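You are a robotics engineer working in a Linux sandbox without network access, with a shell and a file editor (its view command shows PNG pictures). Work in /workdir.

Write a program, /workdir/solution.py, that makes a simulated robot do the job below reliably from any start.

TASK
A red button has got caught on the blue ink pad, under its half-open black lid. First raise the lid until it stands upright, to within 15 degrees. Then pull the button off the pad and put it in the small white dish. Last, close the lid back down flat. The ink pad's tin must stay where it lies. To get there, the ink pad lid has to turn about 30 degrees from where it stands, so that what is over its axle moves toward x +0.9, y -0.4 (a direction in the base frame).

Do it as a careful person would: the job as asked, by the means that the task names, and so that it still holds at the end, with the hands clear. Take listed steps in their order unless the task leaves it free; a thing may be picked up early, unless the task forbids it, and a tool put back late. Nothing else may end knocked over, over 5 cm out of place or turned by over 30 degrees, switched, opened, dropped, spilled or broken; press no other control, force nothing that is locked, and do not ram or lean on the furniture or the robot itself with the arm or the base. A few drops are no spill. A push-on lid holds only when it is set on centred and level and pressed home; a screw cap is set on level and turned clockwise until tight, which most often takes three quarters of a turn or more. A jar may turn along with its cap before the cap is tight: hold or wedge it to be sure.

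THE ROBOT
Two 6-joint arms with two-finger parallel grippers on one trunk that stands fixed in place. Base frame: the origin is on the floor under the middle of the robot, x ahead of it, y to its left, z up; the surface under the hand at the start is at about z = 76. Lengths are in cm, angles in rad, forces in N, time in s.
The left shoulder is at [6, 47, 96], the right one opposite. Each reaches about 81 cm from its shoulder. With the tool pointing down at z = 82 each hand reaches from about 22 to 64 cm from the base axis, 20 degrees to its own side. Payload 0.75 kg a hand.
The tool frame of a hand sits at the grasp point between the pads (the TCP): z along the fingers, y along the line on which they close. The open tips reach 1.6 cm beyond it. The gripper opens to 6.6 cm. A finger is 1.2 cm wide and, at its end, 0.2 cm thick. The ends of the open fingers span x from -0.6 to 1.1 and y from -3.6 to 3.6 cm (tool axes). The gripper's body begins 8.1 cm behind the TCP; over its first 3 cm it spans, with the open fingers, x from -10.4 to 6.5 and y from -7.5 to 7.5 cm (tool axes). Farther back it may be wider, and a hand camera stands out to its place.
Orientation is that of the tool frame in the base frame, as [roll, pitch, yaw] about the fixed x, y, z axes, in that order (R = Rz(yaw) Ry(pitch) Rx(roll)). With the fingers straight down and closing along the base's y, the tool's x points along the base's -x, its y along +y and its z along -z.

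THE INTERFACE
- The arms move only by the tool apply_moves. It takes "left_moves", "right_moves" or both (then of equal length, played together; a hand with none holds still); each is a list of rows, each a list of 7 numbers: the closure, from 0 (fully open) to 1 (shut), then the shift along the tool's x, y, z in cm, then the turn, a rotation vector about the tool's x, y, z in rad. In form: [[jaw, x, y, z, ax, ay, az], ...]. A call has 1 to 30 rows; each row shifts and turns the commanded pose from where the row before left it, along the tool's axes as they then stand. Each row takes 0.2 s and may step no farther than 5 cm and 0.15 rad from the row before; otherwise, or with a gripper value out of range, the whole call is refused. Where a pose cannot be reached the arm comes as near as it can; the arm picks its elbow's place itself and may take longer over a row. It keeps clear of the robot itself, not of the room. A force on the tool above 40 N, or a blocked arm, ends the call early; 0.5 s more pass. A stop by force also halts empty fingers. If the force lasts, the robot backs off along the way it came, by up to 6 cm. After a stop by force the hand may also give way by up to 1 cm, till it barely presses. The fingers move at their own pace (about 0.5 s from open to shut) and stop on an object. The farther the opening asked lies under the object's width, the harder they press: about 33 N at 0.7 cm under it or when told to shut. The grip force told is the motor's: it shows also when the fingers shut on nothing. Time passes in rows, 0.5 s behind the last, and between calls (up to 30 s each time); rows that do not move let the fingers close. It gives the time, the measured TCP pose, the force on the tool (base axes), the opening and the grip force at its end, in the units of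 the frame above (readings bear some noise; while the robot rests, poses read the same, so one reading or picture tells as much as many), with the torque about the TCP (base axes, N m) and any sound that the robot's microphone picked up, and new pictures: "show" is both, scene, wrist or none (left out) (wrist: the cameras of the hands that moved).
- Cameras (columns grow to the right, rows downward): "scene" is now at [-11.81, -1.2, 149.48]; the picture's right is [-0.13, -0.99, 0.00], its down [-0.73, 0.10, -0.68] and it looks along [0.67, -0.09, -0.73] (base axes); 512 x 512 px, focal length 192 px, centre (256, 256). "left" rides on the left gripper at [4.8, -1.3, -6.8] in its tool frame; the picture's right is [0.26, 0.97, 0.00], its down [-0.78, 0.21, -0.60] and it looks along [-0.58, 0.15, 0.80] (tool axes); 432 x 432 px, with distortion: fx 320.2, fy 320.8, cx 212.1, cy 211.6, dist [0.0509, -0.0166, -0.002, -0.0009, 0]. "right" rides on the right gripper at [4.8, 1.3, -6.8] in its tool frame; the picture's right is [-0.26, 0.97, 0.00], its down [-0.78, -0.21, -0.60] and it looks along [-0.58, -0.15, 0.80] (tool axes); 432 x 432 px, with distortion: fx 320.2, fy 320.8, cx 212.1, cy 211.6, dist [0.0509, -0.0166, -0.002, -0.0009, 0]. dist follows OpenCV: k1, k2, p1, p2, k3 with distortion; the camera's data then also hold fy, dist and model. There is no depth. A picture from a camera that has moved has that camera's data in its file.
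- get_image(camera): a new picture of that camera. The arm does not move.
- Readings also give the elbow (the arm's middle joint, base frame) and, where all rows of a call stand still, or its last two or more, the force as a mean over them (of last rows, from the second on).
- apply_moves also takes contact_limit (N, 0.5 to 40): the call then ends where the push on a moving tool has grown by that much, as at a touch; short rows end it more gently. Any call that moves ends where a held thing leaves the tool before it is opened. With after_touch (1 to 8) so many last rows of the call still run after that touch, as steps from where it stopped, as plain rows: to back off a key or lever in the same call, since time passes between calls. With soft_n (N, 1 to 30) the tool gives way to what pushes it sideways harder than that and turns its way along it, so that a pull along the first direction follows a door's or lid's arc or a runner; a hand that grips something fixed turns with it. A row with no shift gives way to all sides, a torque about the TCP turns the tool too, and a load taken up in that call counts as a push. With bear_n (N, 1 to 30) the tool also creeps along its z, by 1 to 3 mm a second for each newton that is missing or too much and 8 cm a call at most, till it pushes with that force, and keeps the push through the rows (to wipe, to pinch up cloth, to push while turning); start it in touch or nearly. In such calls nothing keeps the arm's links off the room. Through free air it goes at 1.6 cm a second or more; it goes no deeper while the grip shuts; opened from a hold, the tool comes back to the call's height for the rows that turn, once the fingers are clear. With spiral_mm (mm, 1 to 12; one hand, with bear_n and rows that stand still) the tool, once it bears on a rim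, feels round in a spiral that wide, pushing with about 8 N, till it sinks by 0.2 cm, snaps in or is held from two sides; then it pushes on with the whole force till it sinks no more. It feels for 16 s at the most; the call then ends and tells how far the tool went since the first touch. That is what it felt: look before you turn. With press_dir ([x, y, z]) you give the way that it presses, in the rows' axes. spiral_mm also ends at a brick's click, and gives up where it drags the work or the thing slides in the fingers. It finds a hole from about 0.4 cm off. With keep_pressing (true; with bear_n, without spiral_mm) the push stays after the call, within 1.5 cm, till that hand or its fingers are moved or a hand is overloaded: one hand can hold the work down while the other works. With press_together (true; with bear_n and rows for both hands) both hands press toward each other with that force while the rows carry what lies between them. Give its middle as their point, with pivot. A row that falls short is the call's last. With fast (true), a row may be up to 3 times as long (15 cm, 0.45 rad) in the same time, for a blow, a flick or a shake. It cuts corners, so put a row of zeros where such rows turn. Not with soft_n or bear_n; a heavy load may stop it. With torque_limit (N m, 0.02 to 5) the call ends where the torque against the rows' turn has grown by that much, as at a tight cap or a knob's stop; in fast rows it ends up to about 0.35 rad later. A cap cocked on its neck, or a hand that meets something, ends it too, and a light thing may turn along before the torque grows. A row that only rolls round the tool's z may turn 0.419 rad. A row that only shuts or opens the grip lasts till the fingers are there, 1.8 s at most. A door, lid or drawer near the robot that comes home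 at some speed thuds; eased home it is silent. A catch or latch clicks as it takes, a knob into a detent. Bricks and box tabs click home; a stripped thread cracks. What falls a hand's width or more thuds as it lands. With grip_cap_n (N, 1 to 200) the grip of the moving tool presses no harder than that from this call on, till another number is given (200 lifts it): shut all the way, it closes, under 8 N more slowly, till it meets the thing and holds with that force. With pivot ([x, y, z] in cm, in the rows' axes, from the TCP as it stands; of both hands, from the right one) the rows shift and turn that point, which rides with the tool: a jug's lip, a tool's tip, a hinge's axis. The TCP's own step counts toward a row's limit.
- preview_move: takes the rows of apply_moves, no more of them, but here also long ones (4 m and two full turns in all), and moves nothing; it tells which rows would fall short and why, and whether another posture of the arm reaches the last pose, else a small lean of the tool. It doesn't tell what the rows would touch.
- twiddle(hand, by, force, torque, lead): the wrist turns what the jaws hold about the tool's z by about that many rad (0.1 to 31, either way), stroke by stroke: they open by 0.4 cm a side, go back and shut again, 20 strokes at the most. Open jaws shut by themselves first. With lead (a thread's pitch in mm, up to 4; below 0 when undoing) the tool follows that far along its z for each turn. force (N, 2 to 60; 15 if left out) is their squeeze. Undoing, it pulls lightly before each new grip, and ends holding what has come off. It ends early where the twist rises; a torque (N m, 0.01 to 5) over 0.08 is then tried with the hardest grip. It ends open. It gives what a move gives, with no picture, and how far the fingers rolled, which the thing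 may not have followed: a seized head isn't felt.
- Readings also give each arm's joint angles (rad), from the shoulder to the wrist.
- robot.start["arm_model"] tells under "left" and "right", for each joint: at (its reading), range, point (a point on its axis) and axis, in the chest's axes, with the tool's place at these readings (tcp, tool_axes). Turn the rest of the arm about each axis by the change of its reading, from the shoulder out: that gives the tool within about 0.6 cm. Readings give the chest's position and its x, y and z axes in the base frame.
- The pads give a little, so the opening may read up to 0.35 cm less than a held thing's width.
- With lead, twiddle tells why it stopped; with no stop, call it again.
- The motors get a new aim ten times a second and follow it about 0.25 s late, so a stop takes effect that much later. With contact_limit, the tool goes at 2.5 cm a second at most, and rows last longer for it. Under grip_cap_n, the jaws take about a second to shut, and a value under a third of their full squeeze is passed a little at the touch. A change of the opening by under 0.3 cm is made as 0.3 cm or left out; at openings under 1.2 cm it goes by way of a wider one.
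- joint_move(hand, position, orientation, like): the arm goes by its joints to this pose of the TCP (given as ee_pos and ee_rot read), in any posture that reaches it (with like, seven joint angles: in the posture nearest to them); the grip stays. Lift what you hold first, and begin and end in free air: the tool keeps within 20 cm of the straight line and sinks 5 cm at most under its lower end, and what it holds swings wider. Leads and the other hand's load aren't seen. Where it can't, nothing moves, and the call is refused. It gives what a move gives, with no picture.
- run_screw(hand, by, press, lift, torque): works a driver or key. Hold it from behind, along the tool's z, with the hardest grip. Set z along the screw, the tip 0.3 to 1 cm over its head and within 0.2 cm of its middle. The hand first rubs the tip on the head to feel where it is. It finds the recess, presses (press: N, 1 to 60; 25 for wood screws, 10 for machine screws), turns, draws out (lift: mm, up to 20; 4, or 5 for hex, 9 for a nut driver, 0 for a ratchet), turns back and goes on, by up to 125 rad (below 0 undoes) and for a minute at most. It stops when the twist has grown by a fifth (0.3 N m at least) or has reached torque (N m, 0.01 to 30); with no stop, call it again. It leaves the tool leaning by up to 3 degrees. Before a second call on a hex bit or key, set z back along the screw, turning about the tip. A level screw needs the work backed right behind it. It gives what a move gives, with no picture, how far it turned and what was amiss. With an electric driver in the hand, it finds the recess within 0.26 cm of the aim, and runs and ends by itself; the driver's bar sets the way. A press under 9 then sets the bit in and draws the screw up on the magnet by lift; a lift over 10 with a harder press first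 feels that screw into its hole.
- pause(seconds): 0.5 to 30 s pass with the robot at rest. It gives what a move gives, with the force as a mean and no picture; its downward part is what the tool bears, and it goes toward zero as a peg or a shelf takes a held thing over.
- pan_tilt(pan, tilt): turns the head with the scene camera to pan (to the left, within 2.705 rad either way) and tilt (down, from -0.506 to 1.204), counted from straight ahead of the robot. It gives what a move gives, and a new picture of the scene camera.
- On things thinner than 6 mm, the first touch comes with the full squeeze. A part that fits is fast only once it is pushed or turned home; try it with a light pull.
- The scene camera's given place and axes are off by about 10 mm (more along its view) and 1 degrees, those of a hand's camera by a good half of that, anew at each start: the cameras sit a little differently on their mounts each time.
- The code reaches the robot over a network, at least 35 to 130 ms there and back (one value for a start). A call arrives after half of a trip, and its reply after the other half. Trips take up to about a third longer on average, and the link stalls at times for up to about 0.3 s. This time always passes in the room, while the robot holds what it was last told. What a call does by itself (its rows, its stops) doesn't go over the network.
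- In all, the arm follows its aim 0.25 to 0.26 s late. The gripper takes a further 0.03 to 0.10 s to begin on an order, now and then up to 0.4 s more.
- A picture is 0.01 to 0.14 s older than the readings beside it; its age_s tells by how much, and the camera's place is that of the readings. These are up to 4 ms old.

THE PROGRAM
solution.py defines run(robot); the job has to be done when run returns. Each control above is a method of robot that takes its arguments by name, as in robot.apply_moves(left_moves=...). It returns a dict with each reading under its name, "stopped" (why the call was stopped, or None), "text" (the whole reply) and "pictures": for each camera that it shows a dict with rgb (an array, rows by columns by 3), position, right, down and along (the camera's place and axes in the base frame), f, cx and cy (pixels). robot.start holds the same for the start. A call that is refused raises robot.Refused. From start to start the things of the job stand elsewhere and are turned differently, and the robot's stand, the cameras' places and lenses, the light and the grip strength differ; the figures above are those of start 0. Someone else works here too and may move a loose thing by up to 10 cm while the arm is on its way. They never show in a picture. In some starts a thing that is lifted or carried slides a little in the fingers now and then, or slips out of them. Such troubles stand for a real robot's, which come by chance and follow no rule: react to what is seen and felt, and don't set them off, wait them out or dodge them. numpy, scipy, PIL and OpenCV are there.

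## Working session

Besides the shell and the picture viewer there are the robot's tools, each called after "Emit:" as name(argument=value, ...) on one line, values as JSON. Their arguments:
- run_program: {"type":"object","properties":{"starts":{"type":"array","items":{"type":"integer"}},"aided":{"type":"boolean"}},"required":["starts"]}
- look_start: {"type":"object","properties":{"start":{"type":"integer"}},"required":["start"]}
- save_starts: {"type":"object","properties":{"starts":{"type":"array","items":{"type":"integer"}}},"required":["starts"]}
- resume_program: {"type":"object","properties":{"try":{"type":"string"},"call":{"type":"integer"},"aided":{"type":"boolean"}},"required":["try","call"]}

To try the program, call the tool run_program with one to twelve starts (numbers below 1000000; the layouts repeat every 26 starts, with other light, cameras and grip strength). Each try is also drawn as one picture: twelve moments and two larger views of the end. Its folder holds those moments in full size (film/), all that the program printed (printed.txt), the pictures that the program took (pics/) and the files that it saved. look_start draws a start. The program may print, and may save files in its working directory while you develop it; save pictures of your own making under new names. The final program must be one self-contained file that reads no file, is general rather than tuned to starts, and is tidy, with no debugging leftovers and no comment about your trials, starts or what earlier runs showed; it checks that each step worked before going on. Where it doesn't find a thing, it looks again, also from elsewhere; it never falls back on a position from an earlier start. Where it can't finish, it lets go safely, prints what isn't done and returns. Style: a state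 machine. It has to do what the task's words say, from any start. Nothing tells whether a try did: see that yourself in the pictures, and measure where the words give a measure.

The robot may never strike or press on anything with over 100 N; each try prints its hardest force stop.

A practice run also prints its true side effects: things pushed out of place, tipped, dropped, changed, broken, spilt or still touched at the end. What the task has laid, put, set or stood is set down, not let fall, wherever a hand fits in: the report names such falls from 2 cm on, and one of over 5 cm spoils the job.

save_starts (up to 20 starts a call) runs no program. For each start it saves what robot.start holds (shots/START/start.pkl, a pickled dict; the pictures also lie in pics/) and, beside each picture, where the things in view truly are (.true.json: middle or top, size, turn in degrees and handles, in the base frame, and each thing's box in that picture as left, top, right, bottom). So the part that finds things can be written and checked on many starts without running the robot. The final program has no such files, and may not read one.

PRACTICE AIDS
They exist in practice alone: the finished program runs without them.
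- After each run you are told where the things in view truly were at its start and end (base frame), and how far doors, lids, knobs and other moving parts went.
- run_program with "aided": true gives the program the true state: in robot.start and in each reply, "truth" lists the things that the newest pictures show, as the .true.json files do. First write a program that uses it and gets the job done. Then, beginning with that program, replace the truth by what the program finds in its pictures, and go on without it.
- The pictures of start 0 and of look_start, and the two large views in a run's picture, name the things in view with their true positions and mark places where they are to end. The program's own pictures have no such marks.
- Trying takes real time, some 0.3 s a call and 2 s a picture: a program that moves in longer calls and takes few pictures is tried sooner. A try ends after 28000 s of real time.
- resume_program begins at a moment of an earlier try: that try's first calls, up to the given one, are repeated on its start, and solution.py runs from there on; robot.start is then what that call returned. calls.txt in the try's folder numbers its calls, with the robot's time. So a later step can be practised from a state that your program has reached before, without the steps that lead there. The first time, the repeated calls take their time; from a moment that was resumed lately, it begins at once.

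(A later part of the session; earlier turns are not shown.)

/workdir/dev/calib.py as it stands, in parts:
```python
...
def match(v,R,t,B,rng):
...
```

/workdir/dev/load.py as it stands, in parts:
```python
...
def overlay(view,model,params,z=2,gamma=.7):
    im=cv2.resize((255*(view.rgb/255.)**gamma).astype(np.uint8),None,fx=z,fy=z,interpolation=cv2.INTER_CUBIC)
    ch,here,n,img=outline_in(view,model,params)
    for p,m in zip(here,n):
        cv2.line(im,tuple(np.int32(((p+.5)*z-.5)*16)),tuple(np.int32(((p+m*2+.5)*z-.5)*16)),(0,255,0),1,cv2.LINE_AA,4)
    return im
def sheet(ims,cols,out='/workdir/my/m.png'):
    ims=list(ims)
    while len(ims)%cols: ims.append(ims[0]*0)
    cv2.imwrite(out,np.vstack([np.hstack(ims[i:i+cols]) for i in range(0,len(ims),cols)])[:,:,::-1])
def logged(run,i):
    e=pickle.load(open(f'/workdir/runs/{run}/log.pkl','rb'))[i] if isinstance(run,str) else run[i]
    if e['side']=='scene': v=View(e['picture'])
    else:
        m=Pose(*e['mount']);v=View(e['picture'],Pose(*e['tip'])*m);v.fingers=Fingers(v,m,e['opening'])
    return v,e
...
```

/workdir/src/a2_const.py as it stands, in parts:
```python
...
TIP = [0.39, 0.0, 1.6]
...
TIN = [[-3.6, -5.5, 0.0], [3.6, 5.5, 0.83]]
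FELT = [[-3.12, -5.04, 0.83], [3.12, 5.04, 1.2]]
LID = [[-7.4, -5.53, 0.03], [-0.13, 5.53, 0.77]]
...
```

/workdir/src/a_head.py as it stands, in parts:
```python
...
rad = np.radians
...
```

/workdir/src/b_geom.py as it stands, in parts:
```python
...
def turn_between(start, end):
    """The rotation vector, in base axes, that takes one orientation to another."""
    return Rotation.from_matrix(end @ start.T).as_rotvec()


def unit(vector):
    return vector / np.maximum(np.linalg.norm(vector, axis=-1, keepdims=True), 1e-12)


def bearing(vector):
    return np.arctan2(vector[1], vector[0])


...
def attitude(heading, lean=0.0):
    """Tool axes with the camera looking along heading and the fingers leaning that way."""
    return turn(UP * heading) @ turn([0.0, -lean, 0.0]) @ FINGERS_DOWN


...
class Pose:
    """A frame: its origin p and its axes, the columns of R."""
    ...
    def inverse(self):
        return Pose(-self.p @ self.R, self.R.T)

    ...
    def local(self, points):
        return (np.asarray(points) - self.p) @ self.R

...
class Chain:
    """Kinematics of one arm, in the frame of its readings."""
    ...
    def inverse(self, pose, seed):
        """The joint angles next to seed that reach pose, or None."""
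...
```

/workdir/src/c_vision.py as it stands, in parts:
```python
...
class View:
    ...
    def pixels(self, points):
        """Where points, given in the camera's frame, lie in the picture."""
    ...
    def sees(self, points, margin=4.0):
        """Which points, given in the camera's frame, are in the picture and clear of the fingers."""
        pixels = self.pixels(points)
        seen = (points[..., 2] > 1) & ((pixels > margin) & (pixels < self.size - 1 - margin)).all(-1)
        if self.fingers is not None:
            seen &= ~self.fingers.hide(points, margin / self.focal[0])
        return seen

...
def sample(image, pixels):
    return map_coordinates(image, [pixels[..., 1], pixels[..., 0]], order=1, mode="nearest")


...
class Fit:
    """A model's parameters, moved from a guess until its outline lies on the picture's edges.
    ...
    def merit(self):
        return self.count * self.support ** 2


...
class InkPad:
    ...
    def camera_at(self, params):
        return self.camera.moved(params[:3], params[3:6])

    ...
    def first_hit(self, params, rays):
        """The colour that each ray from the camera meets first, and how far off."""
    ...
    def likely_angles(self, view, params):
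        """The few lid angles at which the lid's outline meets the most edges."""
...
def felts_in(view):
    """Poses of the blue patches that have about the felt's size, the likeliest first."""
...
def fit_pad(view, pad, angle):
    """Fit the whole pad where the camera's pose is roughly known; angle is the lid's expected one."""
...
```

```bash
cd /workdir && cat src/c_vision.py; cat dev/wrap.py dev/load.py dev/pics.py build.sh
```

```text
# ---------------------------------------------------------------- pictures

class View:
    """One picture, the pose of its camera, and the fingers that hide part of it."""

    def __init__(self, picture, pose=None, fingers=None):
        self.rgb = gaussian_filter(picture["rgb"].astype(np.float32), (0.7, 0.7, 0))
        self.focal = np.array([picture["f"], picture.get("fy", picture["f"])], float)
        self.middle = np.array([picture["cx"], picture["cy"]], float)
        self.dist = np.array(picture.get("dist", np.zeros(5)), float)
        self.size = np.array(self.rgb.shape[1::-1])
        axes = np.column_stack([picture[key] for key in ("right", "down", "along")])
        self.pose = pose or Pose(picture["position"], Rotation.from_matrix(axes).as_matrix())
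        self.fingers = fingers

    def pixels(self, points):
        """Where points, given in the camera's frame, lie in the picture."""
        flat = np.clip(points[..., :2] / np.maximum(points[..., 2:], 0.1), -2.0, 2.0)
        x, y = flat[..., 0], flat[..., 1]
        k1, k2, p1, p2, k3 = self.dist
        r = x * x + y * y
        gain = 1 + np.minimum(r, 1.5) * (k1 + np.minimum(r, 1.5) * (k2 + r * k3))
        return np.stack([x * gain + 2 * p1 * x * y + p2 * (r + 2 * x * x),
                         y * gain + p1 * (r + 2 * y * y) + 2 * p2 * x * y], -1) * self.focal + self.middle

    def rays(self, pixels):
        """The rays, in the camera's frame, through these pixels."""
        pixels = np.asarray(pixels, float)
        rays = np.concatenate([(pixels - self.middle) / self.focal, np.ones_like(pixels[..., :1])], -1)
        for _ in range(4):
            rays[..., :2] += (pixels - self.pixels(rays)) / self.focal
        return rays

    def on_level(self, pixels, height):
        """Where the rays through these pixels meet a level plane."""
        rays = self.rays(pixels) @ self.pose.R.T
        return self.pose.p + rays * (height - self.pose.p[2]) / np.minimum(rays[..., 2:], -1e-3)

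    def sees(self, points, margin=4.0):
        """Which points, given in the camera's frame, are in the picture and clear of the fingers."""
        pixels = self.pixels(points)
        seen = (points[..., 2] > 1) & ((pixels > margin) & (pixels < self.size - 1 - margin)).all(-1)
        if self.fingers is not None:
            seen &= ~self.fingers.hide(points, margin / self.focal[0])
        return seen

    def blobs(self, mask, smallest):
        """The pixels of each connected patch of a mask, the largest first."""
        count, labels, stats, _ = cv2.connectedComponentsWithStats(mask.astype(np.uint8))
        order = sorted(range(1, count), key=lambda i: -stats[i, cv2.CC_STAT_AREA])
        return [np.argwhere(labels == i)[:, ::-1] for i in order[:12] if stats[i, cv2.CC_STAT_AREA] >= smallest]


def sample(image, pixels):
    return map_coordinates(image, [pixels[..., 1], pixels[..., 0]], order=1, mode="nearest")


def outline_in(view, model, params):
    """The visible part of a model's outline: which of its points, where, and their normals.

    model.points gives each point with a neighbour along the outline; model.sides
    tells on which side of it one of model.images is brighter, and which image.
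    """
    points = model.points(params)
    side, image = model.sides(params)
    chosen = np.flatnonzero((side != 0) & view.sees(points[0]))
    here, ahead = view.pixels(points[:, chosen])
    normals = unit((ahead - here)[:, ::-1] * [-1, 1]) * side[chosen, None]
    return chosen, here, normals, image[chosen]


def profiles(model, here, normals, image, offsets):
    pixels = here[:, None] + normals[:, None] * np.asarray(offsets)[:, None]
    values = np.zeros(pixels.shape[:2])
    for i, channel in enumerate(model.images):
        values[image == i] = sample(channel, pixels[image == i])
    return values


class Fit:
    """A model's parameters, moved from a guess until its outline lies on the picture's edges.

    spread is how far each may be off the guess; reaches are the search widths in
    pixels, round by round. support is the share of the outline that found an edge.
    """

    def __init__(self, view, model, guess, spread, reaches):
        self.view, self.model = view, model
        self.guess, self.spread = np.array(guess, float), np.array(spread, float)
        self.params, self.support, self.count = self.guess.copy(), 0.0, 0
        for reach in reaches:
            self.improve(reach)

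    def improve(self, reach):
        chosen, here, normals, image = outline_in(self.view, self.model, self.params)
        self.support, self.count = 0.0, 0
        if len(chosen) < 10:
            return
        offsets = np.arange(-reach - 2, reach + 2.1, 0.25)
        slope = 4 * gaussian_filter1d(profiles(self.model, here, normals, image, offsets), 2.5, order=1)
        slope, offsets = slope[:, 6:-6], offsets[6:-6]
        best = (slope * np.exp(-0.3 * (offsets / reach) ** 2)).argmax(1)
        found = (slope[np.arange(len(best)), best] > self.model.faintest) & (best > 0) & (best < len(offsets) - 1)
        if found.sum() < 10:
            return
        edges, normals = (here + normals * offsets[best, None])[found], normals[found]

        def misses(params):
            return ((self.view.pixels(self.model.points(params)[0, chosen[found]]) - edges) * normals).sum(1)

        scale = max(reach / 3, 0.6)
        for _ in range(4):
            miss = misses(self.params)
            slopes = np.array([misses(self.params + step) - miss for step in np.diag(self.spread * 1e-3)]).T * 1e3
            weights = 0.15 / (scale ** 2 + miss ** 2)
            normal = slopes.T @ (slopes * weights[:, None]) + np.eye(len(self.params))
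            pull = slopes.T @ (miss * weights) + (self.params - self.guess) / self.spread
            self.params = self.params - np.linalg.solve(normal, pull) * self.spread
        self.count = int((np.abs(misses(self.params)) < 1.5).sum())
        self.support = self.count / len(chosen)

    def merit(self):
        return self.count * self.support ** 2


# ---------------------------------------------------------------- the fingers

def finger_corners(opening, depth):
    """The corners of a cut through the +y finger, this far from its end, in the tip frame."""
    front, back = -FINGER_HALF_WIDTH - FINGER_FRONT * depth, FINGER_HALF_WIDTH + FINGER_BACK * depth
    inner = opening / 2 + FINGER_INSIDE * depth
    outer = opening / 2 + FINGER_THICKNESS + FINGER_OUTSIDE * depth
    return np.array([[front, inner, -depth], [back, inner, -depth], [back, outer, -depth], [front, outer, -depth]])


class Fingers:
    """The outline of the fingertips; the parameters are the camera's place in the tip frame."""

    faintest = 3.0

    def __init__(self, view, mount, opening):
        self.mount, self.images = mount, [view.rgb[..., 0]]
        end, front, back = (finger_corners(opening, depth) for depth in (0.0, 2.0, 1.5))
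        self.lines = np.array([[end[1], end[0]], [end[0], front[0]], [back[2], end[2]]])
        self.lines = np.concatenate([self.lines, self.lines[:, ::-1] * [1, -1, 1]])
        parts = np.linspace(0.12, 0.88, 14)[None, None, :, None] + np.array([0, 0.01])[:, None, None, None]
        start, end = self.lines[:, :1], self.lines[:, 1:]
        self.outline = (start + (end - start) * parts).reshape(2, -1, 3)

    def points(self, params):
        return (self.outline - params[..., None, None, :]) @ self.mount.R

    def sides(self, params):
        count = self.outline.shape[1]
        return np.ones(count), np.zeros(count, int)

    def hide(self, points, margin):
        lines = self.mount.local(self.lines)
        outside = unit(points) @ unit(np.cross(lines[:, 0], lines[:, 1])).T > margin
        return ~outside[..., :3].any(-1) | ~outside[..., 3:].any(-1)


def find_fingers(view, mount, opening):
    """Fit the fingertips in a picture of a camera that may sit a few cm off its mount."""
    model = Fingers(view, mount, opening)
    across, deep = np.arange(-1.65, 1.66, 0.15), np.arange(-3.3, 3.31, 0.3)
    shifts = np.stack(np.meshgrid(across, across, deep), -1).reshape(-1, 3) @ mount.R.T
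    here, ahead = np.moveaxis(view.pixels(model.points(mount.p + shifts)[:, :, ::3]), 1, 0)
    normals = unit((ahead - here)[..., ::-1] * [-1, 1])
    image = np.log(model.images[0] + 20)
    contrast = sample(image, here + 5 * normals) - sample(image, here - 5 * normals)
    best = np.clip(contrast, -0.5, 0.5).sum(1).argmax()
    return Fit(view, model, mount.p + shifts[best], [0.5] * 3, (8, 4, 2, 2))


# ---------------------------------------------------------------- the ink pad

def lid_frame(angle):
    """The lid in the pad's frame: from the hinge, with -x along the lid and z out of its top."""
    return Pose(HINGE, turn([0.0, angle, 0.0]))


class InkPad:
    """The outline of the tin, felt and lid.

    The parameters are a shift and a turn of the camera, and the lid's angle. The
    pad's frame lies on the table under its middle, with x toward the hinge.
    """

    faintest = 3.0
    BACKGROUND, BLACK, BLUE, RIM = range(4)

    def __init__(self, view, pad):
        self.camera = pad.inverse() * view.pose
        self.pixel, self.with_lid = 1 / view.focal[0], True
        self.images = [view.rgb[..., 0], view.rgb[..., 2] - view.rgb[..., 0]]
        self.boxes = np.array([TIN, FELT, LID])
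        points, ways, owners = [], [], []
        for owner, (low, high) in enumerate(self.boxes):
            for axis in range(3):
                count = int((high[axis] - low[axis]) / 0.25)
                for picks in ((0, 0), (0, 1), (1, 0), (1, 1)):
                    edge = np.tile(np.where(np.insert(picks, axis, 0), high, low), (count, 1))
                    edge[:, axis] += (np.arange(count) + 0.5) / count * (high[axis] - low[axis])
                    points.extend(edge)
                    ways += [np.eye(3)[axis]] * count
                    owners += [owner] * count
        self.outline = np.array([points, np.array(points) + 0.01 * np.array(ways)])
        self.owners = np.array(owners)

    def camera_at(self, params):
        return self.camera.moved(params[:3], params[3:6])

    def points(self, params):
        points = np.where((self.owners == 2)[:, None], lid_frame(params[6]).place(self.outline), self.outline)
        return self.camera_at(params).local(points)

    def first_hit(self, params, rays):
        """The colour that each ray from the camera meets first, and how far off."""
        camera = self.camera_at(params)
        distances = []
        for frame, box in zip((camera, camera, lid_frame(params[6]).inverse() * camera), self.boxes):
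            walls = (box[:, None] - frame.p) / (rays @ frame.R.T + 1e-12)
            near, far = walls.min(0).max(1), walls.max(0).min(1)
            distances.append(np.where((near < far) & (near > 0), near, np.inf))
        distances.append(np.full(len(rays), 1e6))
        nearest = np.argmin(distances, 0)
        colours = np.array([self.BLACK, self.BLUE, self.BLACK, self.BACKGROUND])[nearest]
        colours[(nearest == 2) & (near == walls[0, :, 0])] = self.RIM
        return colours, np.min(distances, 0)

    def sides(self, params):
        here, ahead = self.points(params)
        rays, across = unit(here), unit(np.cross(here, ahead))
        in_front = self.first_hit(params, rays)[1] > np.linalg.norm(here, axis=1) - 0.02
        colours = np.array([self.first_hit(params, rays + across * self.pixel * k)[0] for k in (-3.5, -0.2, 0.2, 3.5)])
        on_felt = self.owners == 1
        on_lip = (self.owners == 2) & (self.outline[0, :, ::2] == LID[0][::2]).all(1) & (params[6] > 0.5)
        bright = colours == np.select([on_felt, on_lip], [self.BLUE, self.RIM], self.BACKGROUND)
        side = (bright[2:].all(0) & ~bright[:2].any(0)).astype(int) - (bright[:2].all(0) & ~bright[2:].any(0))
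        wanted = np.where(on_felt, self.outline[0, :, 2] == FELT[1][2], self.with_lid or self.owners == 0)
        return side * (in_front & wanted), on_felt.astype(int)

    def slid_into_place(self, view, angle):
        """Parameters that slide the outline across the picture to where it parts dark from bright best."""
        params = np.r_[np.zeros(6), angle]
        chosen, here, normals, image = outline_in(view, self, params)
        ticks = np.arange(-60.0, 61, 4)
        slides = np.stack(np.meshgrid(ticks, ticks), -1).reshape(-1, 1, 2)
        inside, outside = (np.log(20 + sample(self.images[0], (here + k * normals)[image == 0] + slides))
                           for k in (-4, 4))
        slide = slides[np.clip(outside - inside, -0.4, 0.4).sum(1).argmax(), 0]
        params[:3] = -self.camera.R[:, :2] @ (slide / view.focal) * self.camera.local(np.zeros(3))[2]
        return params

    def likely_angles(self, view, params):
        """The few lid angles at which the lid's outline meets the most edges."""
        angles, scores = rad(np.arange(0, 151, 2.5)), []
        for angle in angles:
            chosen, here, normals, image = outline_in(view, self, np.r_[params[:6], angle])
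            values = np.log(20 + np.abs(profiles(self, here, normals, image, np.arange(-3.0, 3.1))))
            scores.append(np.minimum((values[:, 3:] - values[:, :-3]).max(1), 0.5)[self.owners[chosen] == 2].sum())
        padded = np.r_[-np.inf, scores, -np.inf]
        peaks = np.flatnonzero((padded[1:-1] >= padded[:-2]) & (padded[1:-1] > padded[2:]))
        return angles[sorted(peaks, key=lambda i: -scores[i])[:3]]


def felts_in(view):
    """Poses of the blue patches that have about the felt's size, the likeliest first."""
    red, green, blue = np.moveaxis(view.rgb, -1, 0)
    blueness = (blue - np.maximum(red, green)) / (blue + 15)
    mask = cv2.morphologyEx((blueness > 0.3).astype(np.uint8), cv2.MORPH_OPEN, np.ones((2, 2)))
    length, width = np.subtract(*FELT[::-1])[[1, 0]]
    found = []
    for blob in view.blobs(mask, 20):
        points = view.on_level(blob, TABLE + FELT[1][2])
        corners = cv2.boxPoints(cv2.minAreaRect(points[:, :2].astype(np.float32)))
        short, long = sorted(np.diff(corners[:3], axis=0), key=np.linalg.norm)
        misfit = abs(np.linalg.norm(long) / length - 1) + 0.5 * abs(np.linalg.norm(short) / width - 1)
        if misfit < 0.55:
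            normal = np.cross([*long, 0.0], UP)
            heading = bearing(normal * np.sign(normal @ OPENS_TOWARD))
            found.append((misfit - 2 * blueness[blob[:, 1], blob[:, 0]].mean(),
                          Pose([*corners.mean(0), TABLE], turn(UP * heading))))
    return [pose for _, pose in sorted(found, key=lambda item: item[0])]


def fit_pad(view, pad, angle):
    """Fit the whole pad where the camera's pose is roughly known; angle is the lid's expected one."""
    model = InkPad(view, pad)
    spread, reaches = np.array([1.0, 1.0, 1.0, 0.06, 0.06, 0.06, 0.1]), (14, 10, 6, 3, 2)
    guesses = [np.zeros(7)] + [model.slid_into_place(view, start) for start in {0.0, angle}]
    fits = [Fit(view, model, guess, spread, reaches) for guess in guesses]
    guesses = [np.r_[np.zeros(6), max(angle, 1.0)]]
    for felt in felts_in(view)[:1]:
        aligned = felt.inverse() * view.pose
        guesses.append(np.r_[aligned.p - model.camera.p, turn_between(model.camera.R, aligned.R), max(angle, 1.0)])
    model.with_lid = False
    base = max(fits + [Fit(view, model, guess, spread, reaches) for guess in guesses], key=Fit.merit)
    model.with_lid = True
    fits += [Fit(view, model, np.r_[base.params[:6], start], spread, (5, 3, 2, 2))
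             for start in model.likely_angles(view, base.params)]
    return max(fits, key=Fit.merit)


# ---------------------------------------------------------------- the button and the dish

SPOKES = np.array([level(angle) for angle in rad(np.arange(0, 360, 4))])


class Ring:
    """The outline of a round, nearly level rim; the parameters are its middle and its tilt."""

    faintest = 2.5

    def __init__(self, view, shape, image):
        self.camera, (self.radius, self.tube), self.images = view.pose, shape, [image]

    def points(self, params):
        R = turn([*params[3:], 0.0])
        spokes, tangents = SPOKES @ R.T, np.cross(UP, SPOKES) @ R.T
        core = params[:3] + self.radius * spokes
        edge = core + self.tube * unit(np.cross(core - self.camera.p, tangents))
        return self.camera.local([edge, edge + 0.01 * tangents])

    def sides(self, params):
        return -np.ones(len(SPOKES)), np.zeros(len(SPOKES), int)


def redness(view):
    """Above zero for red and pink, and about zero for white and for wood."""
    red, green, blue = np.moveaxis(view.rgb, -1, 0)
    return (red - np.maximum(green, blue) - 0.8 * np.maximum(green - blue, 0)) / (red + 15)


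def buttons_in(view, height):
    """The middles of patches, red or paled by a reflection, that have about the button's size at this height."""
    found = []
    for least in (0.38, 0.16):
        for blob in view.blobs(redness(view) > least, 3):
            points = view.on_level(blob, height)
            (x, y), radius = cv2.minEnclosingCircle(points[:, :2].astype(np.float32))
            if 0.4 < radius / sum(BUTTON) < 1.7 and all(apart([x, y, height], spot) > 0.5 for spot in found):
                found.append(np.array([x, y, height]))
    return found


def fit_button(view, middle):
    image = redness(view)
    red = np.clip(np.median(sample(image, view.pixels(view.pose.local(middle + 0.7 * SPOKES)))), 0.2, 0.5)
    model = Ring(view, BUTTON, 150 * np.clip(image / red, 0.2, 0.8))
    return Fit(view, model, np.r_[middle, 0, 0], [1.0, 1.0, 1.0, 0.04, 0.04], (10, 6, 3, 2, 2))


def dishes_in(view, near, within, leeway):
    """Places around a point where a round edge of the dish's size holds a plain white, the likeliest first.

    leeway is how far the camera's height may be off. Each place comes with a score from 0 to 1.
    """
    blur = np.clip(0.12 * view.focal[0] / np.linalg.norm(near - view.pose.p), 0.8, 2.5)
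    palest, brightest = view.rgb.min(-1), view.rgb.max(-1)
    slopes = blur * np.stack([gaussian_filter(np.log(20 + palest), blur, order) for order in ((0, 1), (1, 0))], -1)
    clear = view.sees(10 * view.rays(np.indices(view.size).T)) & (redness(view) < 0.22)
    plain = (clear & (np.abs(palest - gaussian_filter(palest, 2 * blur)) < 0.04 * (palest + 20))
             & (palest > 0.78 * brightest) & (palest > 0.35 * np.percentile(palest, 97)))

    across, heights = np.arange(-within, within, 0.3), TABLE + DISH_HEIGHT + np.arange(-leeway, leeway + 0.01, 0.4)
    places = np.stack(np.meshgrid(near[0] + across, near[1] + across, heights), -1).reshape(-1, 3)
    middles = view.pose.local(places)[:, None]
    rim = view.pixels(middles + sum(DISH_RIM) * SPOKES[::3] @ view.pose.R)
    inward = unit((np.roll(rim, -1, 1) - np.roll(rim, 1, 1))[..., ::-1] * [1, -1])
    inside = rim + (view.pixels(middles) - rim) * np.resize([0.25, 0.5, 0.75], rim.shape[1])[:, None]
    rim, inside = (tuple(np.clip(np.rint(pixels), 0, view.size - 1).astype(int).transpose(2, 0, 1)[::-1])
                   for pixels in (rim, inside))
    rise = (slopes[rim] * inward).sum(-1)
    edges = np.where(rise > 0, 1.0, 0.5) * (rise ** 2 / ((slopes[rim] ** 2).sum(-1) + 0.008 ** 2)) ** 4
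    scores = ((edges * clear[rim]).sum(1) / (clear[rim].sum(1) + 12)
              * plain[inside].sum(1) / (clear[inside].sum(1) + 3) * (middles[:, 0, 2] > 3))
    found = []
    for _ in range(5):
        found.append((places[scores.argmax()], scores.max()))
        scores[np.linalg.norm(places - found[-1][0], axis=1) < 1.0] = 0
    return found


def fit_dish(view, middle):
    model = Ring(view, DISH_RIM, view.rgb.mean(-1))
    return Fit(view, model, np.r_[middle, 0, 0], [1.0, 1.0, 1.0, 0.04, 0.04], (12, 8, 4, 2, 2))


# DEV wrapper
import pickle, traceback
np.set_printoptions(precision=2, suppress=True, linewidth=200)
class Spy:
    def __init__(s, robot):
        s._r = robot; s.start = robot.start; s.Refused = robot.Refused; s.log = []; s.n = 0; s.seen = {}; s.job = None
    def __getattr__(s, name):
        f = getattr(s._r, name)
        def call(**kw):
            r = f(**kw); s.n += 1
            for line in r["text"].splitlines():
                if any(w in line.lower() for w in ("sound", "thud", "click", "heard", "stopp", "short")): print("   !! call", s.n, line[:200])
            if r.get("pictures"):
                side = list(r["pictures"])[0]; h = {x.side: x for x in s.job.hands}.get(side)
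                s.log.append(dict(n=s.n, t=r.get("time_s"), side=side, picture=r["pictures"][side], truth=r.get("truth"),
                                  tip=h and (h.tip.p, h.tip.R), mount=h and (h.mount.p, h.mount.R), opening=h and h.opening,
                                  pad=s.job.pad and (s.job.pad.p, s.job.pad.R), lid=s.job.lid, button=s.job.button, dish=s.job.dish))
                print("    pic", len(s.log) - 1, "call", s.n, side, "t", r.get("time_s"))
            for t in r.get("truth") or []:
                if t["name"] in ("ink pad", "ink pad lid", "button", "white bead dish"):
                    now = (t["centre"], t.get("yaw"), t.get("tilt"), t.get("now"))
                    if s.seen.get(t["name"]) != now: print("   ## truth", t["name"], *now); s.seen[t["name"]] = now
            return r
        return call
def run(robot):
    spy = Spy(robot); spy.job = Job(spy)
    try: spy.job.run()
    except Exception: traceback.print_exc(); print(traceback.format_exc())
    pickle.dump(spy.log, open("log.pkl", "wb"))
    if QUIET: print(" " * 3000)
QUIET = True
import glob,pickle,json
for f in ('a_head','a2_const','b_geom','c_vision'): exec(compile(open(f'/workdir/src/{f}.py').read(),f,'exec'))
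np.set_printoptions(precision=2,suppress=True,linewidth=170)
def tip_of(r,side): return Pose(r[side+'_ee_pos'],Rotation.from_euler('xyz',r[side+'_ee_rot']).as_matrix())*Pose(TIP,np.eye(3))
def mount_of(r,side): return tip_of(r,side).inverse()*View(r['pictures'][side]).pose
def overlay(view,model,params,z=2,gamma=.7):
    im=cv2.resize((255*(view.rgb/255.)**gamma).astype(np.uint8),None,fx=z,fy=z,interpolation=cv2.INTER_CUBIC)
    ch,here,n,img=outline_in(view,model,params)
    for p,m in zip(here,n):
        cv2.line(im,tuple(np.int32(((p+.5)*z-.5)*16)),tuple(np.int32(((p+m*2+.5)*z-.5)*16)),(0,255,0),1,cv2.LINE_AA,4)
    return im
def sheet(ims,cols,out='/workdir/my/m.png'):
    ims=list(ims)
    while len(ims)%cols: ims.append(ims[0]*0)
    cv2.imwrite(out,np.vstack([np.hstack(ims[i:i+cols]) for i in range(0,len(ims),cols)])[:,:,::-1])
def logged(run,i):
    e=pickle.load(open(f'/workdir/runs/{run}/log.pkl','rb'))[i] if isinstance(run,str) else run[i]
    if e['side']=='scene': v=View(e['picture'])
    else:
        m=Pose(*e['mount']);v=View(e['picture'],Pose(*e['tip'])*m);v.fingers=Fingers(v,m,e['opening'])
    return v,e
def crop(im,c,n):
    im=np.pad(im,((n,n),(n,n),(0,0)));c=np.int32(c)+n//2;return im[c[1]:c[1]+n,c[0]:c[0]+n]
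exec(open('/workdir/dev/load.py').read())
import sys
L=pickle.load(open(f'/workdir/runs/{sys.argv[1]}/log.pkl','rb')); ims=[]
for i in map(int,sys.argv[3:]):
    im=cv2.resize((255*(L[i]['picture']['rgb']/255.)**.65).astype(np.uint8),(432,432)); cv2.putText(im,str(i),(5,20),0,.7,(255,0,0),2); ims.append(im)
sheet(ims,int(sys.argv[2]))
#!/bin/bash
cd /workdir
if [ "$1" = final ]; then cat src/a_head.py src/a2_const.py src/b_geom.py src/c_vision.py src/d_hand.py src/e_job.py | grep -v '# DEV$' > solution.py
else cat src/a_head.py src/a2_const.py src/b_geom.py src/c_vision.py src/d_hand.py src/e_job.py dev/wrap.py $1 > solution.py; fi
python3 -c "import ast;ast.parse(open('/workdir/solution.py').read())"; python3 -m pyflakes solution.py 2>/dev/null; wc -l solution.py
```

```bash
cd /workdir && python3 dev/pics.py runs/014_start109 2 5 6 8 10
```

```text
Traceback (most recent call last):
  File "/workdir/dev/pics.py", line 3, in <module>
    L=pickle.load(open(f'/workdir/runs/{sys.argv[1]}/log.pkl','rb')); ims=[]
                  ~~~~^^^^^^^^^^^^^^^^^^^^^^^^^^^^^^^^^^^^^^^^^^^^^
FileNotFoundError: [Errno 2] No such file or directory: '/workdir/runs/runs/014_start109/log.pkl'
```

```bash
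cd /workdir && python3 dev/pics.py 014_start109 2 5 6 8 10
```

```text
(no output)
```

View /workdir/my/m.png

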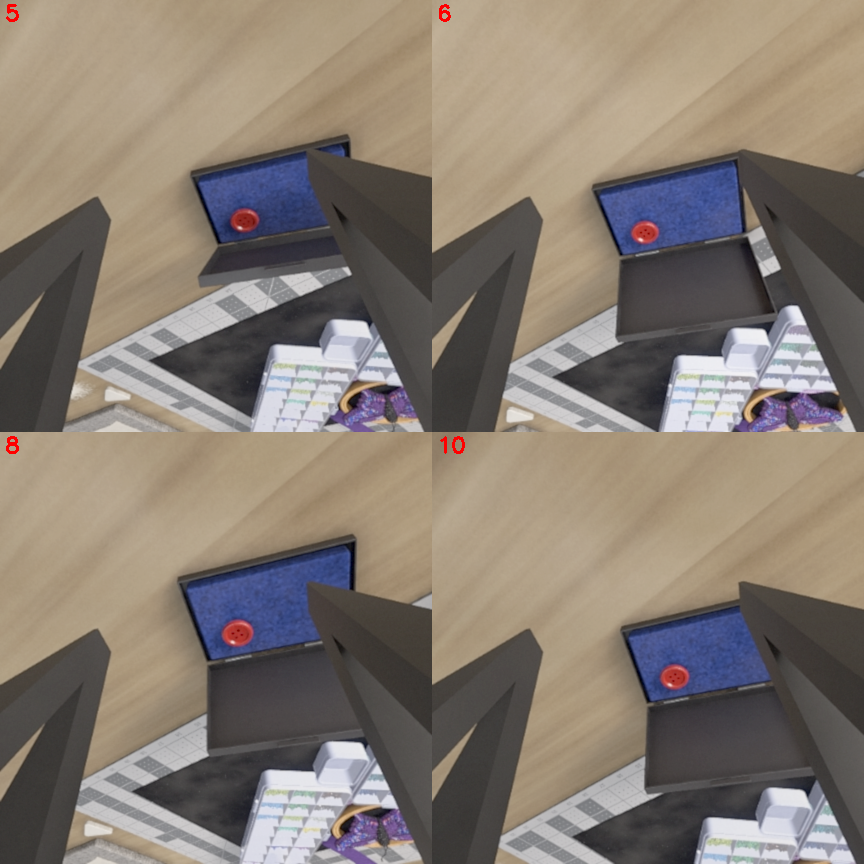

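```bash
cd /workdir && cat > dev/t11.py <<'E'
exec(open('/workdir/dev/load.py').read())
L=pickle.load(open('/workdir/runs/014_start109/log.pkl','rb')); ims=[]
for i in (8,10):
    v,e=logged(L,i); pad=Pose(*e['pad'])
    f=fit_pad(v,pad,e['lid']); print(f.support,f.count,f.params[:3],np.degrees(f.params[3:]),f.merit())
    ims.append(overlay(v,f.model,f.params,z=1.5))
    g=Fit(v,f.model,np.r_[np.zeros(6),rad(93)],[1.0, 1.0, 1.0, 0.06, 0.06, 0.06, 0.1],(14,10,6,3,2)); print(g.support,g.count,g.params[:3],np.degrees(g.params[3:]),g.merit())
    ims.append(overlay(v,g.model,g.params,z=1.5))
sheet(ims,2)
E
python3 dev/t11.py
```

```text
1.0 189 [-1.65  0.12 -0.81] [ 0.   -5.27 -0.21 -6.3 ] 189.0
0.8818897637795275 224 [ 0.17 -0.02  0.1 ] [ 0.3   0.18  0.   92.69] 174.21142042284086
0.9934640522875817 152 [-0.78 -1.41 -0.26] [-0.37 -0.01 -1.43 -6.49] 150.01956512452477
0.5098814229249012 129 [ 0.58 -0.57 -0.41] [-0.41  2.69 -1.54 89.22] 33.53729944226594
```

View /workdir/my/m.png

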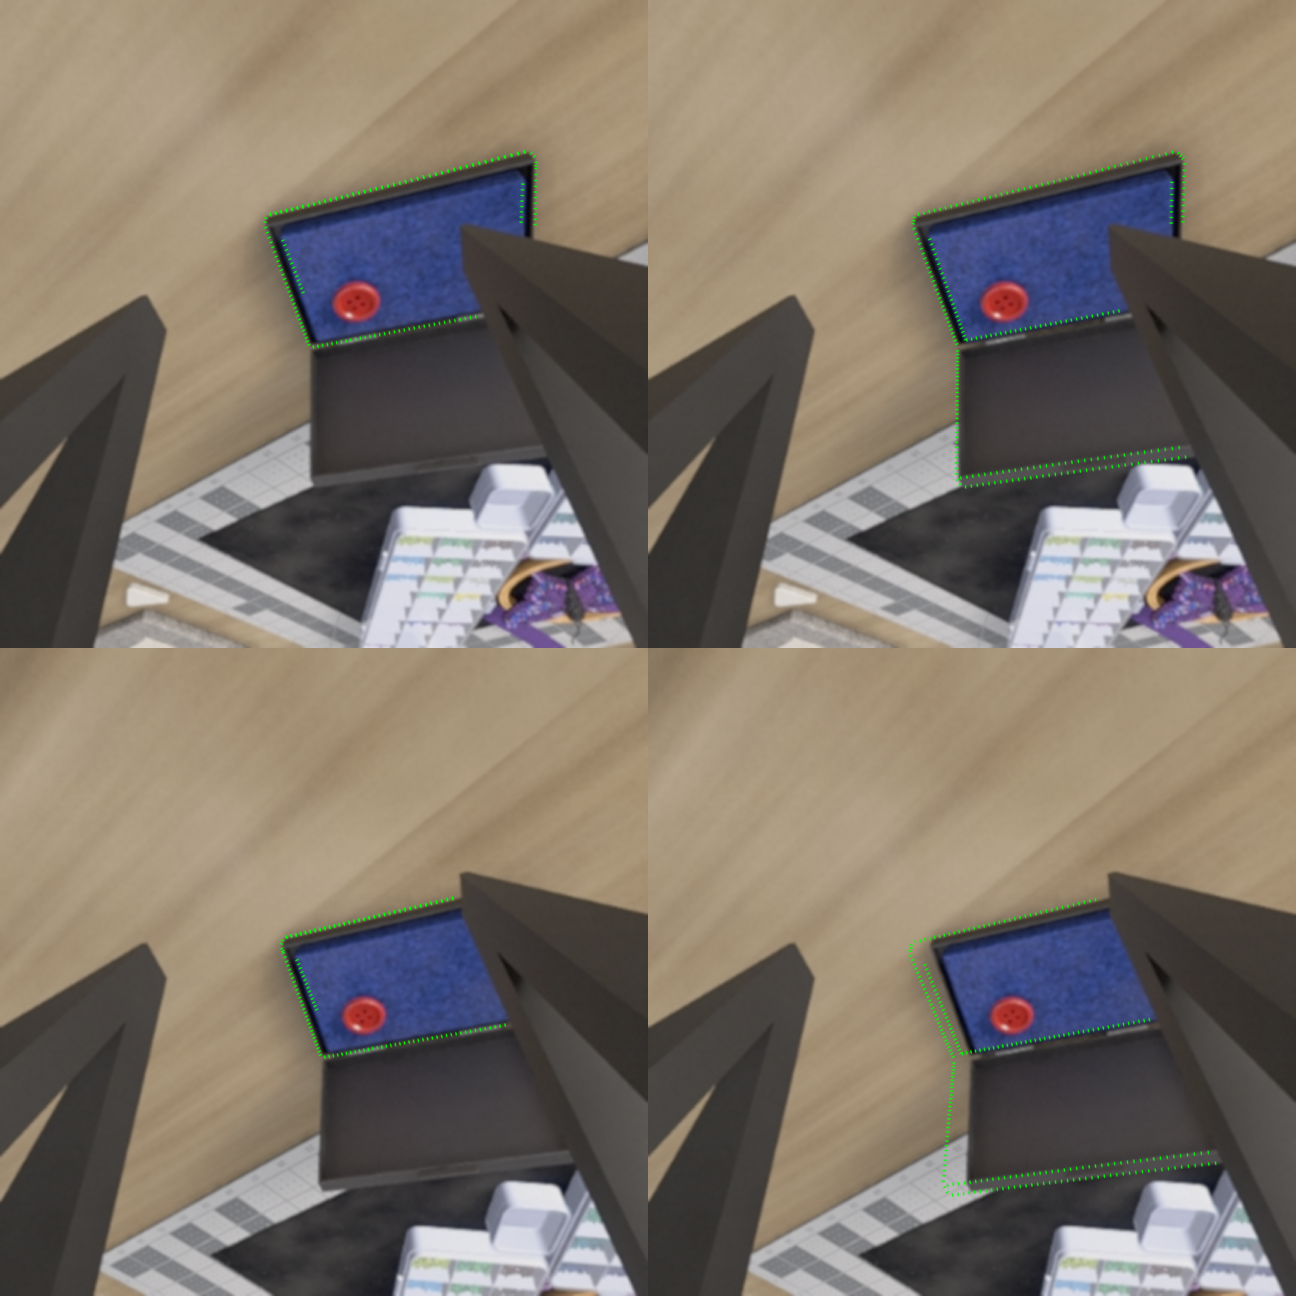

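```bash
cd /workdir && ls runs | tr '\n' ' ' && nproc && cat > dev/padset.py <<'E'
exec(open('/workdir/dev/load.py').read())
import re,os
out=[]
for d in sorted(glob.glob('/workdir/runs/*/log.pkl')):
    run=d.split('/')[-2]
    try: L=pickle.load(open(d,'rb'))
    except Exception: continue
    lines=open(os.path.dirname(d)+'/printed.txt').read().splitlines()
    last=None; lid=None; per={}
    for ln in lines:
        m=re.match(r'\s+pic (\d+) call',ln)
        if m: last=int(m[1])
        m=re.match(r'\s+## truth ink pad lid .* ([-\d.]+)$',ln)
        if m: lid=float(m[1])
        if 'pad fit' in ln and last is not None and isinstance(L,list) and last<len(L) and L[last].get('pad') is not None and 'mount' in L[last] and L[last]['side']!='scene':
            per[last]=lid
    for i,l in per.items(): out.append((run,i,l))
print(len(out),len({o[0] for o in out}))
pickle.dump(out,open('/workdir/dev/padset.pkl','wb'))
E
python3 dev/padset.py
```

```text
002_start1 004_start0 005_start0 006_start1 007_start2 007_start5 008_start0 009_start0 009_start1 010_start1 011_start1 011_start2 011_start3 011_start5 012_start13 012_start17 012_start2 012_start21 012_start4 012_start7 013_start4 014_start104 014_start106 014_start108 014_start109 014_start110 014_start112 014_start114 014_start118 014_start119 014_start124 2
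117 24
```

```bash
cd /workdir && python3 - <<'E'
import re
s=open('src/c_vision.py').read()
s=s.replace('''    def slid_into_place(self, view, angle):''','''    def agreement(self, view, params):
        """The share of the felt that looks blue if the lid leaves it in view, and otherwise does not."""
        low, high = self.boxes[1]
        grid = np.stack(np.meshgrid(*np.linspace(low[:2], high[:2], 14)[1:-1].T, high[2]), -1).reshape(-1, 3)
        points = self.camera_at(params).local(grid)
        points = points[view.sees(points)]
        uncovered = self.first_hit(np.r_[params[:6], max(params[6], 0.0)], unit(points))[0] == self.BLUE
        return (uncovered == (sample(self.blueness, view.pixels(points)) > 0.2)).sum() / max(len(points), 1)

    def slid_into_place(self, view, angle):''')
s=s.replace('''        self.boxes = np.array([TIN, FELT, LID])
''','''        self.blueness, self.boxes = blueness(view), np.array([TIN, FELT, LID])
''')
s=s.replace('''class InkPad:''','''def blueness(view):
    red, green, blue = np.moveaxis(view.rgb, -1, 0)
    return (blue - np.maximum(red, green)) / (blue + 15)


class InkPad:''')
s=s.replace('''    red, green, blue = np.moveaxis(view.rgb, -1, 0)
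    blueness = (blue - np.maximum(red, green)) / (blue + 15)
    mask = cv2.morphologyEx((blueness > 0.3).astype(np.uint8), cv2.MORPH_OPEN, np.ones((2, 2)))''','''    image = blueness(view)
    mask = cv2.morphologyEx((image > 0.3).astype(np.uint8), cv2.MORPH_OPEN, np.ones((2, 2)))''')
s=s.replace("misfit - 2 * blueness[blob[:, 1], blob[:, 0]].mean()","misfit - 2 * image[blob[:, 1], blob[:, 0]].mean()")
open('src/c_vision.py','w').write(s)
E
cat > dev/t12.py <<'E'
exec(open('/workdir/dev/load.py').read())
import sys,time
from multiprocessing import Pool
S=pickle.load(open('/workdir/dev/padset.pkl','rb'))
def one(a):
    run,i,l=a; v,e=logged(run,i); t=time.time()
    f=fit_pad(v,Pose(*e['pad']),e['lid'])
    return run,i,l,np.degrees(f.params[6]),f.support,f.count,f.model.agreement(v,f.params),time.time()-t
with Pool(2) as p: R=p.map(one,S)
pickle.dump(R,open('/workdir/dev/t12.pkl','wb'))
ok=[r for r in R if r[2] is not None and abs(r[2]-r[3])<3 and r[4]>.75]
print(len(ok),'of',len(R),'agreement',np.percentile([r[6] for r in ok],[0,5,50,100]),'support',np.percentile([r[4] for r in ok],[0,5,50,100]),'time',np.mean([r[7] for r in R]))
for r in R:
    if r not in ok: print(r[0],r[1],r[2],np.round(r[3:],2))
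E
python3 dev/t12.py
```

```text
113 of 117 agreement [0.81 0.88 0.91 1.  ] support [0.8  0.88 0.92 0.99] time 1.4071567853291829
009_start0 8 93.7 [102.3    0.95 162.     0.87   1.26]
009_start1 8 95.7 [91.45  0.89 94.    0.84  1.59]
014_start109 8 94.0 [ -6.3    1.   189.     0.12   1.38]
014_start109 10 94.0 [ -6.49   0.99 152.     0.11   1.55]
```

```bash
cd /workdir && python3 - <<'E'
s=open('src/c_vision.py').read()
old=s[s.index('def fit_pad('):s.index('# ---------------------------------------------------------------- the button and the dish')]
new='''def fit_pad(view, pad, angle):
    """Fit the whole pad where the camera's pose is roughly known; angle is the lid's expected one."""
    model = InkPad(view, pad)

    def fitted(guess, reaches=(14, 10, 6, 3, 2)):
        fit = Fit(view, model, guess, [1.0, 1.0, 1.0, 0.06, 0.06, 0.06, 0.1], reaches)
        if model.with_lid and model.agreement(view, fit.params) < 0.65:
            fit.support = 0.0
        return fit

    fits = [fitted(np.r_[np.zeros(6), angle])] + [fitted(model.slid_into_place(view, start)) for start in {0.0, angle}]
    guesses = [np.r_[np.zeros(6), max(angle, 1.0)]]
    for felt in felts_in(view)[:1]:
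        aligned = felt.inverse() * view.pose
        guesses.append(np.r_[aligned.p - model.camera.p, turn_between(model.camera.R, aligned.R), max(angle, 1.0)])
    model.with_lid = False
    base = max(fits + [fitted(guess) for guess in guesses], key=Fit.merit)
    model.with_lid = True
    fits += [fitted(np.r_[base.params[:6], start], (5, 3, 2, 2)) for start in model.likely_angles(view, base.params)]
    return max(fits, key=Fit.merit)


'''
s=s.replace(old,new)
open('src/c_vision.py','w').write(s)
E
python3 dev/t12.py; grep -n -B12 -A12 "stopp" runs/014_start108/printed.txt | cut -c1-220
```

```text
114 of 117 agreement [0.81 0.88 0.91 1.  ] support [0.8  0.88 0.92 0.99] time 1.4852704064458864
009_start0 8 93.7 [102.3    0.95 162.     0.87   1.28]
009_start1 8 95.7 [91.45  0.89 94.    0.84  1.23]
014_start109 10 94.0 [ 89.04   0.83 193.     0.9    1.44]
103-== close_lid
104-        l 10 at [31.53  3.67 88.08] err [-0.01  0.09 -0.42] [ 0.6 -0.4 -0.1] lag [  0 -12  14  -9  -9  -1] ways [ 1  1 -1  1  1  1] open 6.56 F [-11  21  -3]
105-    pic 12 call 58 left t None
106-      pad fit 0.91 301 [-0.   -0.24  0.09] [ 0.23  0.24 -0.   95.34]
107-      pad [40.76 -0.41 76.  ] -24.6 righting [0.   0.   0.26] [-0.01  2.18  0.  ]
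108-        l  9 at [48.52 -3.77 87.36] err [ 0.03  0.17 -0.14] [0.4 0.4 0. ] lag [ 2 -6  5 -5 10  2] ways [-1  1 -1  1 -1 -1] open 1.44 F [-21  25  -1]
109-        l  3 at [48.58 -4.09 82.21] err [ 0.08 -0.15  0.23] [-0.2 -0.3  0.1] lag [-2 -6 -2 -2 10  0] ways [ 1  1 -1 -1 -1  1] open 1.44 F [-9 12  4]
110-        l  3 at [47.56 -3.42 81.51] err [-0.03  0.11 -0.57] [ 0.4  0.2 -0.1] lag [ -3  47 -15  -9   1   1] ways [ 1 -1  1  1  1  0] open 1.44 F [ 23 -28  -6]
111-        l  2 at [47.56 -3.5  82.18] err [-0.03  0.03  0.1 ] [ 0.1  0.1 -0.1] lag [ 0 43  1 -4  5 -1] ways [ 0 -1 -1  0  1  0] open 1.44 F [ 12 -14  -5]
112-   !! call 64 heard: thud
113-   ## truth ink pad lid [40.6, 0.1, 77.4] None None -0.0
114-        l 25 at [40.59 -0.35 80.89] err [ 0.04 -0.04  0.02] [-0.2 -0.4  0.1] lag [-2 -9 12 -8 -9  5] ways [ 1  1 -1  0  1  0] open 1.44 F [-18  26   0]
115:   !! call 65 stopped in row 5 (left hand): the force on the tool passed its limit at 40 N (the readings are from after the stop); the commanded pose is now the measured one
116:close_lid: the left hand was stopped: stopped in row 5 (left hand): the force on the tool passed its limit at 40 N (the readings are from after the stop); the commanded pose is now the measured one
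117-== recover
118-        l  6 at [41.03 -0.46 87.67] err [-0.14  0.    0.17] [0.1 0.3 0.1] lag [  2  39 -11  -2   4   4] ways [ 0 -1  1  0  1  0] open 1.44 F [ 16 -21  -4]
119-== close_lid
120-        l  5 at [31.63  3.61 88.89] err [-0.04 -0.14  0.39] [-0.5 -0.4  0.3] lag [ 1 30 -9 -6  5  6] ways [ 1 -1  1  0 -1  1] open 1.44 F [ 14 -23   0]
121-    pic 13 call 69 left t None
122-      pad fit 0.99 147 [ 0.16  0.04 -0.1 ] [ 0.02  0.15 -0.18  0.2 ]
123-      pad [40.64 -0.35 76.  ] -24.4 righting [0.   0.   0.15] [0.07 2.31 0.  ]
124-== withdraw
125-        l 13 at [25.96 30.89 97.42] err [-0.04 -0.11  0.42] [-1.5 -0.9 -0.3] lag [  1   9  -4   4 -10  -3] ways [-1 -1  1  1  1 -1] open 6.6 F [12 -9  1]
126-Done.
127-                                                                                                                                                                                                                        
```

```bash
cd /workdir && python3 - <<'E'
import glob,re,numpy as np
for d in sorted(glob.glob('runs/01[124]_*/printed.txt')):
    st=None;m={}
    for ln in open(d):
        if ln.startswith('=='): st=ln[3:].strip()
        k=re.search(r'F \[([-\d\s]+)\]',ln)
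        if k:
            f=np.linalg.norm(np.array(k[1].split(),float)); m[st]=max(m.get(st,0),f)
    print(d.split('/')[1],{k:int(v) for k,v in m.items() if v>22})
E
```

```text
011_start1 {'raise_lid': 23, 'carry': 29, 'set_down': 34, 'find_button': 25, 'close_lid': 26}
011_start2 {'find_pad': 23, 'raise_lid': 26, 'grasp': 30, 'recover': 36, 'find_button': 24}
011_start3 {'set_down': 29, 'find_button': 25, 'close_lid': 25}
011_start5 {'set_down': 27}
012_start13 {'raise_lid': 25, 'grasp': 33, 'carry': 23, 'close_lid': 30}
012_start17 {'find_pad': 30, 'raise_lid': 33, 'grasp': 29, 'set_down': 22, 'close_lid': 36}
012_start2 {'find_pad': 23, 'raise_lid': 25, 'grasp': 35, 'carry': 22, 'close_lid': 31}
012_start21 {'carry': 23, 'set_down': 29}
012_start4 {'find_pad': 35, 'raise_lid': 36, 'grasp': 34, 'carry': 24, 'set_down': 22, 'close_lid': 35}
012_start7 {'carry': 23, 'set_down': 32, 'find_button': 31, 'close_lid': 25}
014_start104 {'carry': 26, 'set_down': 35, 'find_button': 25, 'close_lid': 28}
014_start106 {'find_pad': 22, 'raise_lid': 24, 'grasp': 30, 'close_lid': 35}
014_start108 {'find_pad': 25, 'raise_lid': 26, 'grasp': 36, 'set_down': 25, 'find_button': 22, 'close_lid': 36, 'recover': 26}
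014_start109 {}
014_start110 {'set_down': 32, 'find_button': 25, 'close_lid': 26}
014_start112 {'carry': 24, 'set_down': 33, 'find_button': 23, 'close_lid': 26}
014_start114 {'set_down': 29, 'find_button': 22, 'close_lid': 22}
014_start118 {'grasp': 24, 'set_down': 29, 'close_lid': 25}
014_start119 {'find_pad': 25, 'raise_lid': 26, 'grasp': 34, 'set_down': 22, 'close_lid': 39}
014_start124 {'raise_lid': 24, 'grasp': 34, 'set_down': 24, 'close_lid': 35}
```

```bash
cd /workdir && for d in runs/01[124]_*; do echo "$(basename $d) $(grep -m2 option $d/printed.txt | sed 's/np.float64//; s/ \+/ /g' | cut -c8-40 | tr '\n' '|') $(grep -m1 LOW $d/printed.txt | awk '{print $2,$4}')"; done; python3 - <<'E'
exec(open('/workdir/dev/load.py').read())
r=pickle.load(open('/workdir/shots/0/start.pkl','rb'))
ch={s:Chain(r['arm_model'][s],Pose(r['chest position'],np.transpose(r['chest axes']))) for s in ('left','right')}
print(ch['left'].span,ch['left'].wrist,ch['left'].shoulder)
def slack(s,p,lean):
    c=ch[s]; R=attitude(bearing(p-c.shoulder),lean); return c.slack(Pose(p-R@TIP,R))
for name,s,p in [('dish-10','right',[49.5,6.3,77.2]),('dish-15','right',[49.5,1.3,77.2]),('dish-10','left',[49.5,6.3,77.2]),('dish-5','left',[49.5,11.3,77.2]),('dish-5','right',[49.5,11.3,77.2]),('pad-10','left',[40.5,-10,77.2]),('pad-5','left',[40.5,-5,77.2]),('pad0','left',[40.5,0,77.2]),('pad-10','right',[40.5,-10,77.2]),('pad-5','right',[40.5,-5,77.2])]:
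    print(name,s,[next((l for l in range(0,70) if slack(s,np.array(p),rad(l))>res),None) for res in (1.8,2.4,3,4)])
E
```

```text
011_start1  left 0.63 0.05 (-55, 30, (1.8929| right 0.05 0.52 (-25, 3, (1.2651| right 3.0
011_start2  left 0.21 0.0 (-22, 12, (2.99823| right 0.0 inf (-22, 0, (1.446094| left 12.0
011_start3  left 0.47 0.1 (-41, 24, (4.19569| right 0.0 0.52 (-26, 0, (2.59487| right 0.0
011_start5  left 0.58 0.05 (-38, 30, (1.7607| right 0.16 0.58 (-23, 9, (1.2115| right 0.0
012_start13  left 0.21 0.0 (-21, 12, (1.88485| right 0.1 inf (-21, 6, (1.101408| left 12.0
012_start17  left 0.0 0.0 (-24, 0, (2.6073236| right 0.21 inf (-9, 9, (2.600462| left 0.0
012_start2  left 0.21 0.0 (-22, 12, (2.95383| right 0.0 inf (-22, 0, (1.406510| left 12.0
012_start21  left 0.73 0.21 (-41, 39, (4.5761| right 0.0 0.31 (-26, 0, (2.50423| right 0.0
012_start4  left 0.1 0.0 (-28, 6, (2.0968879| right 0.26 inf (-13, 12, (1.6792| left 6.0
012_start7  left inf 0.37 None| right 0.0 0.42 (-26, 0, (1.80642| right 0.0
014_start104  left 0.52 0.1 (-41, 27, (4.53450| right 0.0 0.58 (-26, 0, (2.63708| right 0.0
014_start106  left 0.21 0.0 (-22, 12, (3.16037| right 0.0 inf (-22, 0, (1.585727| left 12.0
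014_start108  left 0.0 0.0 (-25, 0, (1.1435837| right 0.26 inf (-10, 12, (1.5450| left 0.0
014_start109  left 0.58 0.05 (-54, 27, (1.7128| right 0.05 0.58 (-24, 3, (1.0856| 
014_start110  left 0.58 0.1 (-60, 27, (3.59299| right 0.0 0.58 (-30, 0, (2.48879| right 0.0
014_start112  left 0.47 0.05 (-44, 24, (4.8854| right 0.0 0.52 (-29, 0, (3.07832| right 0.0
014_start114  left 0.79 0.31 (-56, 39, (3.2663| right 0.0 0.42 (-26, 0, (1.90755| right 0.0
014_start118  left 0.42 0.1 (-38, 21, (2.34083| right 0.05 0.58 (-23, 3, (1.0338| right 3.0
014_start119  left 0.05 0.0 (-31, 3, (2.040801| right 0.0 inf (-31, 0, (1.647299| left 3.0
014_start124  left 0.0 0.0 (-27, 0, (1.6516106| right 0.0 inf (-27, 0, (1.651610| left 0.0
60.58474774647198 [ -0.     0.   -19.97] [ 5.99 47.   96.01]
dish-10 right [29, 31, 33, 36]
dish-15 right [18, 20, 22, 25]
dish-10 left [4, 5, 7, 10]
dish-5 left [0, 0, 0, 1]
dish-5 right [42, 44, 47, 51]
pad-10 left [23, 25, 26, 29]
pad-5 left [11, 13, 15, 17]
pad0 left [0, 2, 4, 6]
pad-10 right [0, 0, 0, 0]
pad-5 right [0, 0, 0, 0]
```

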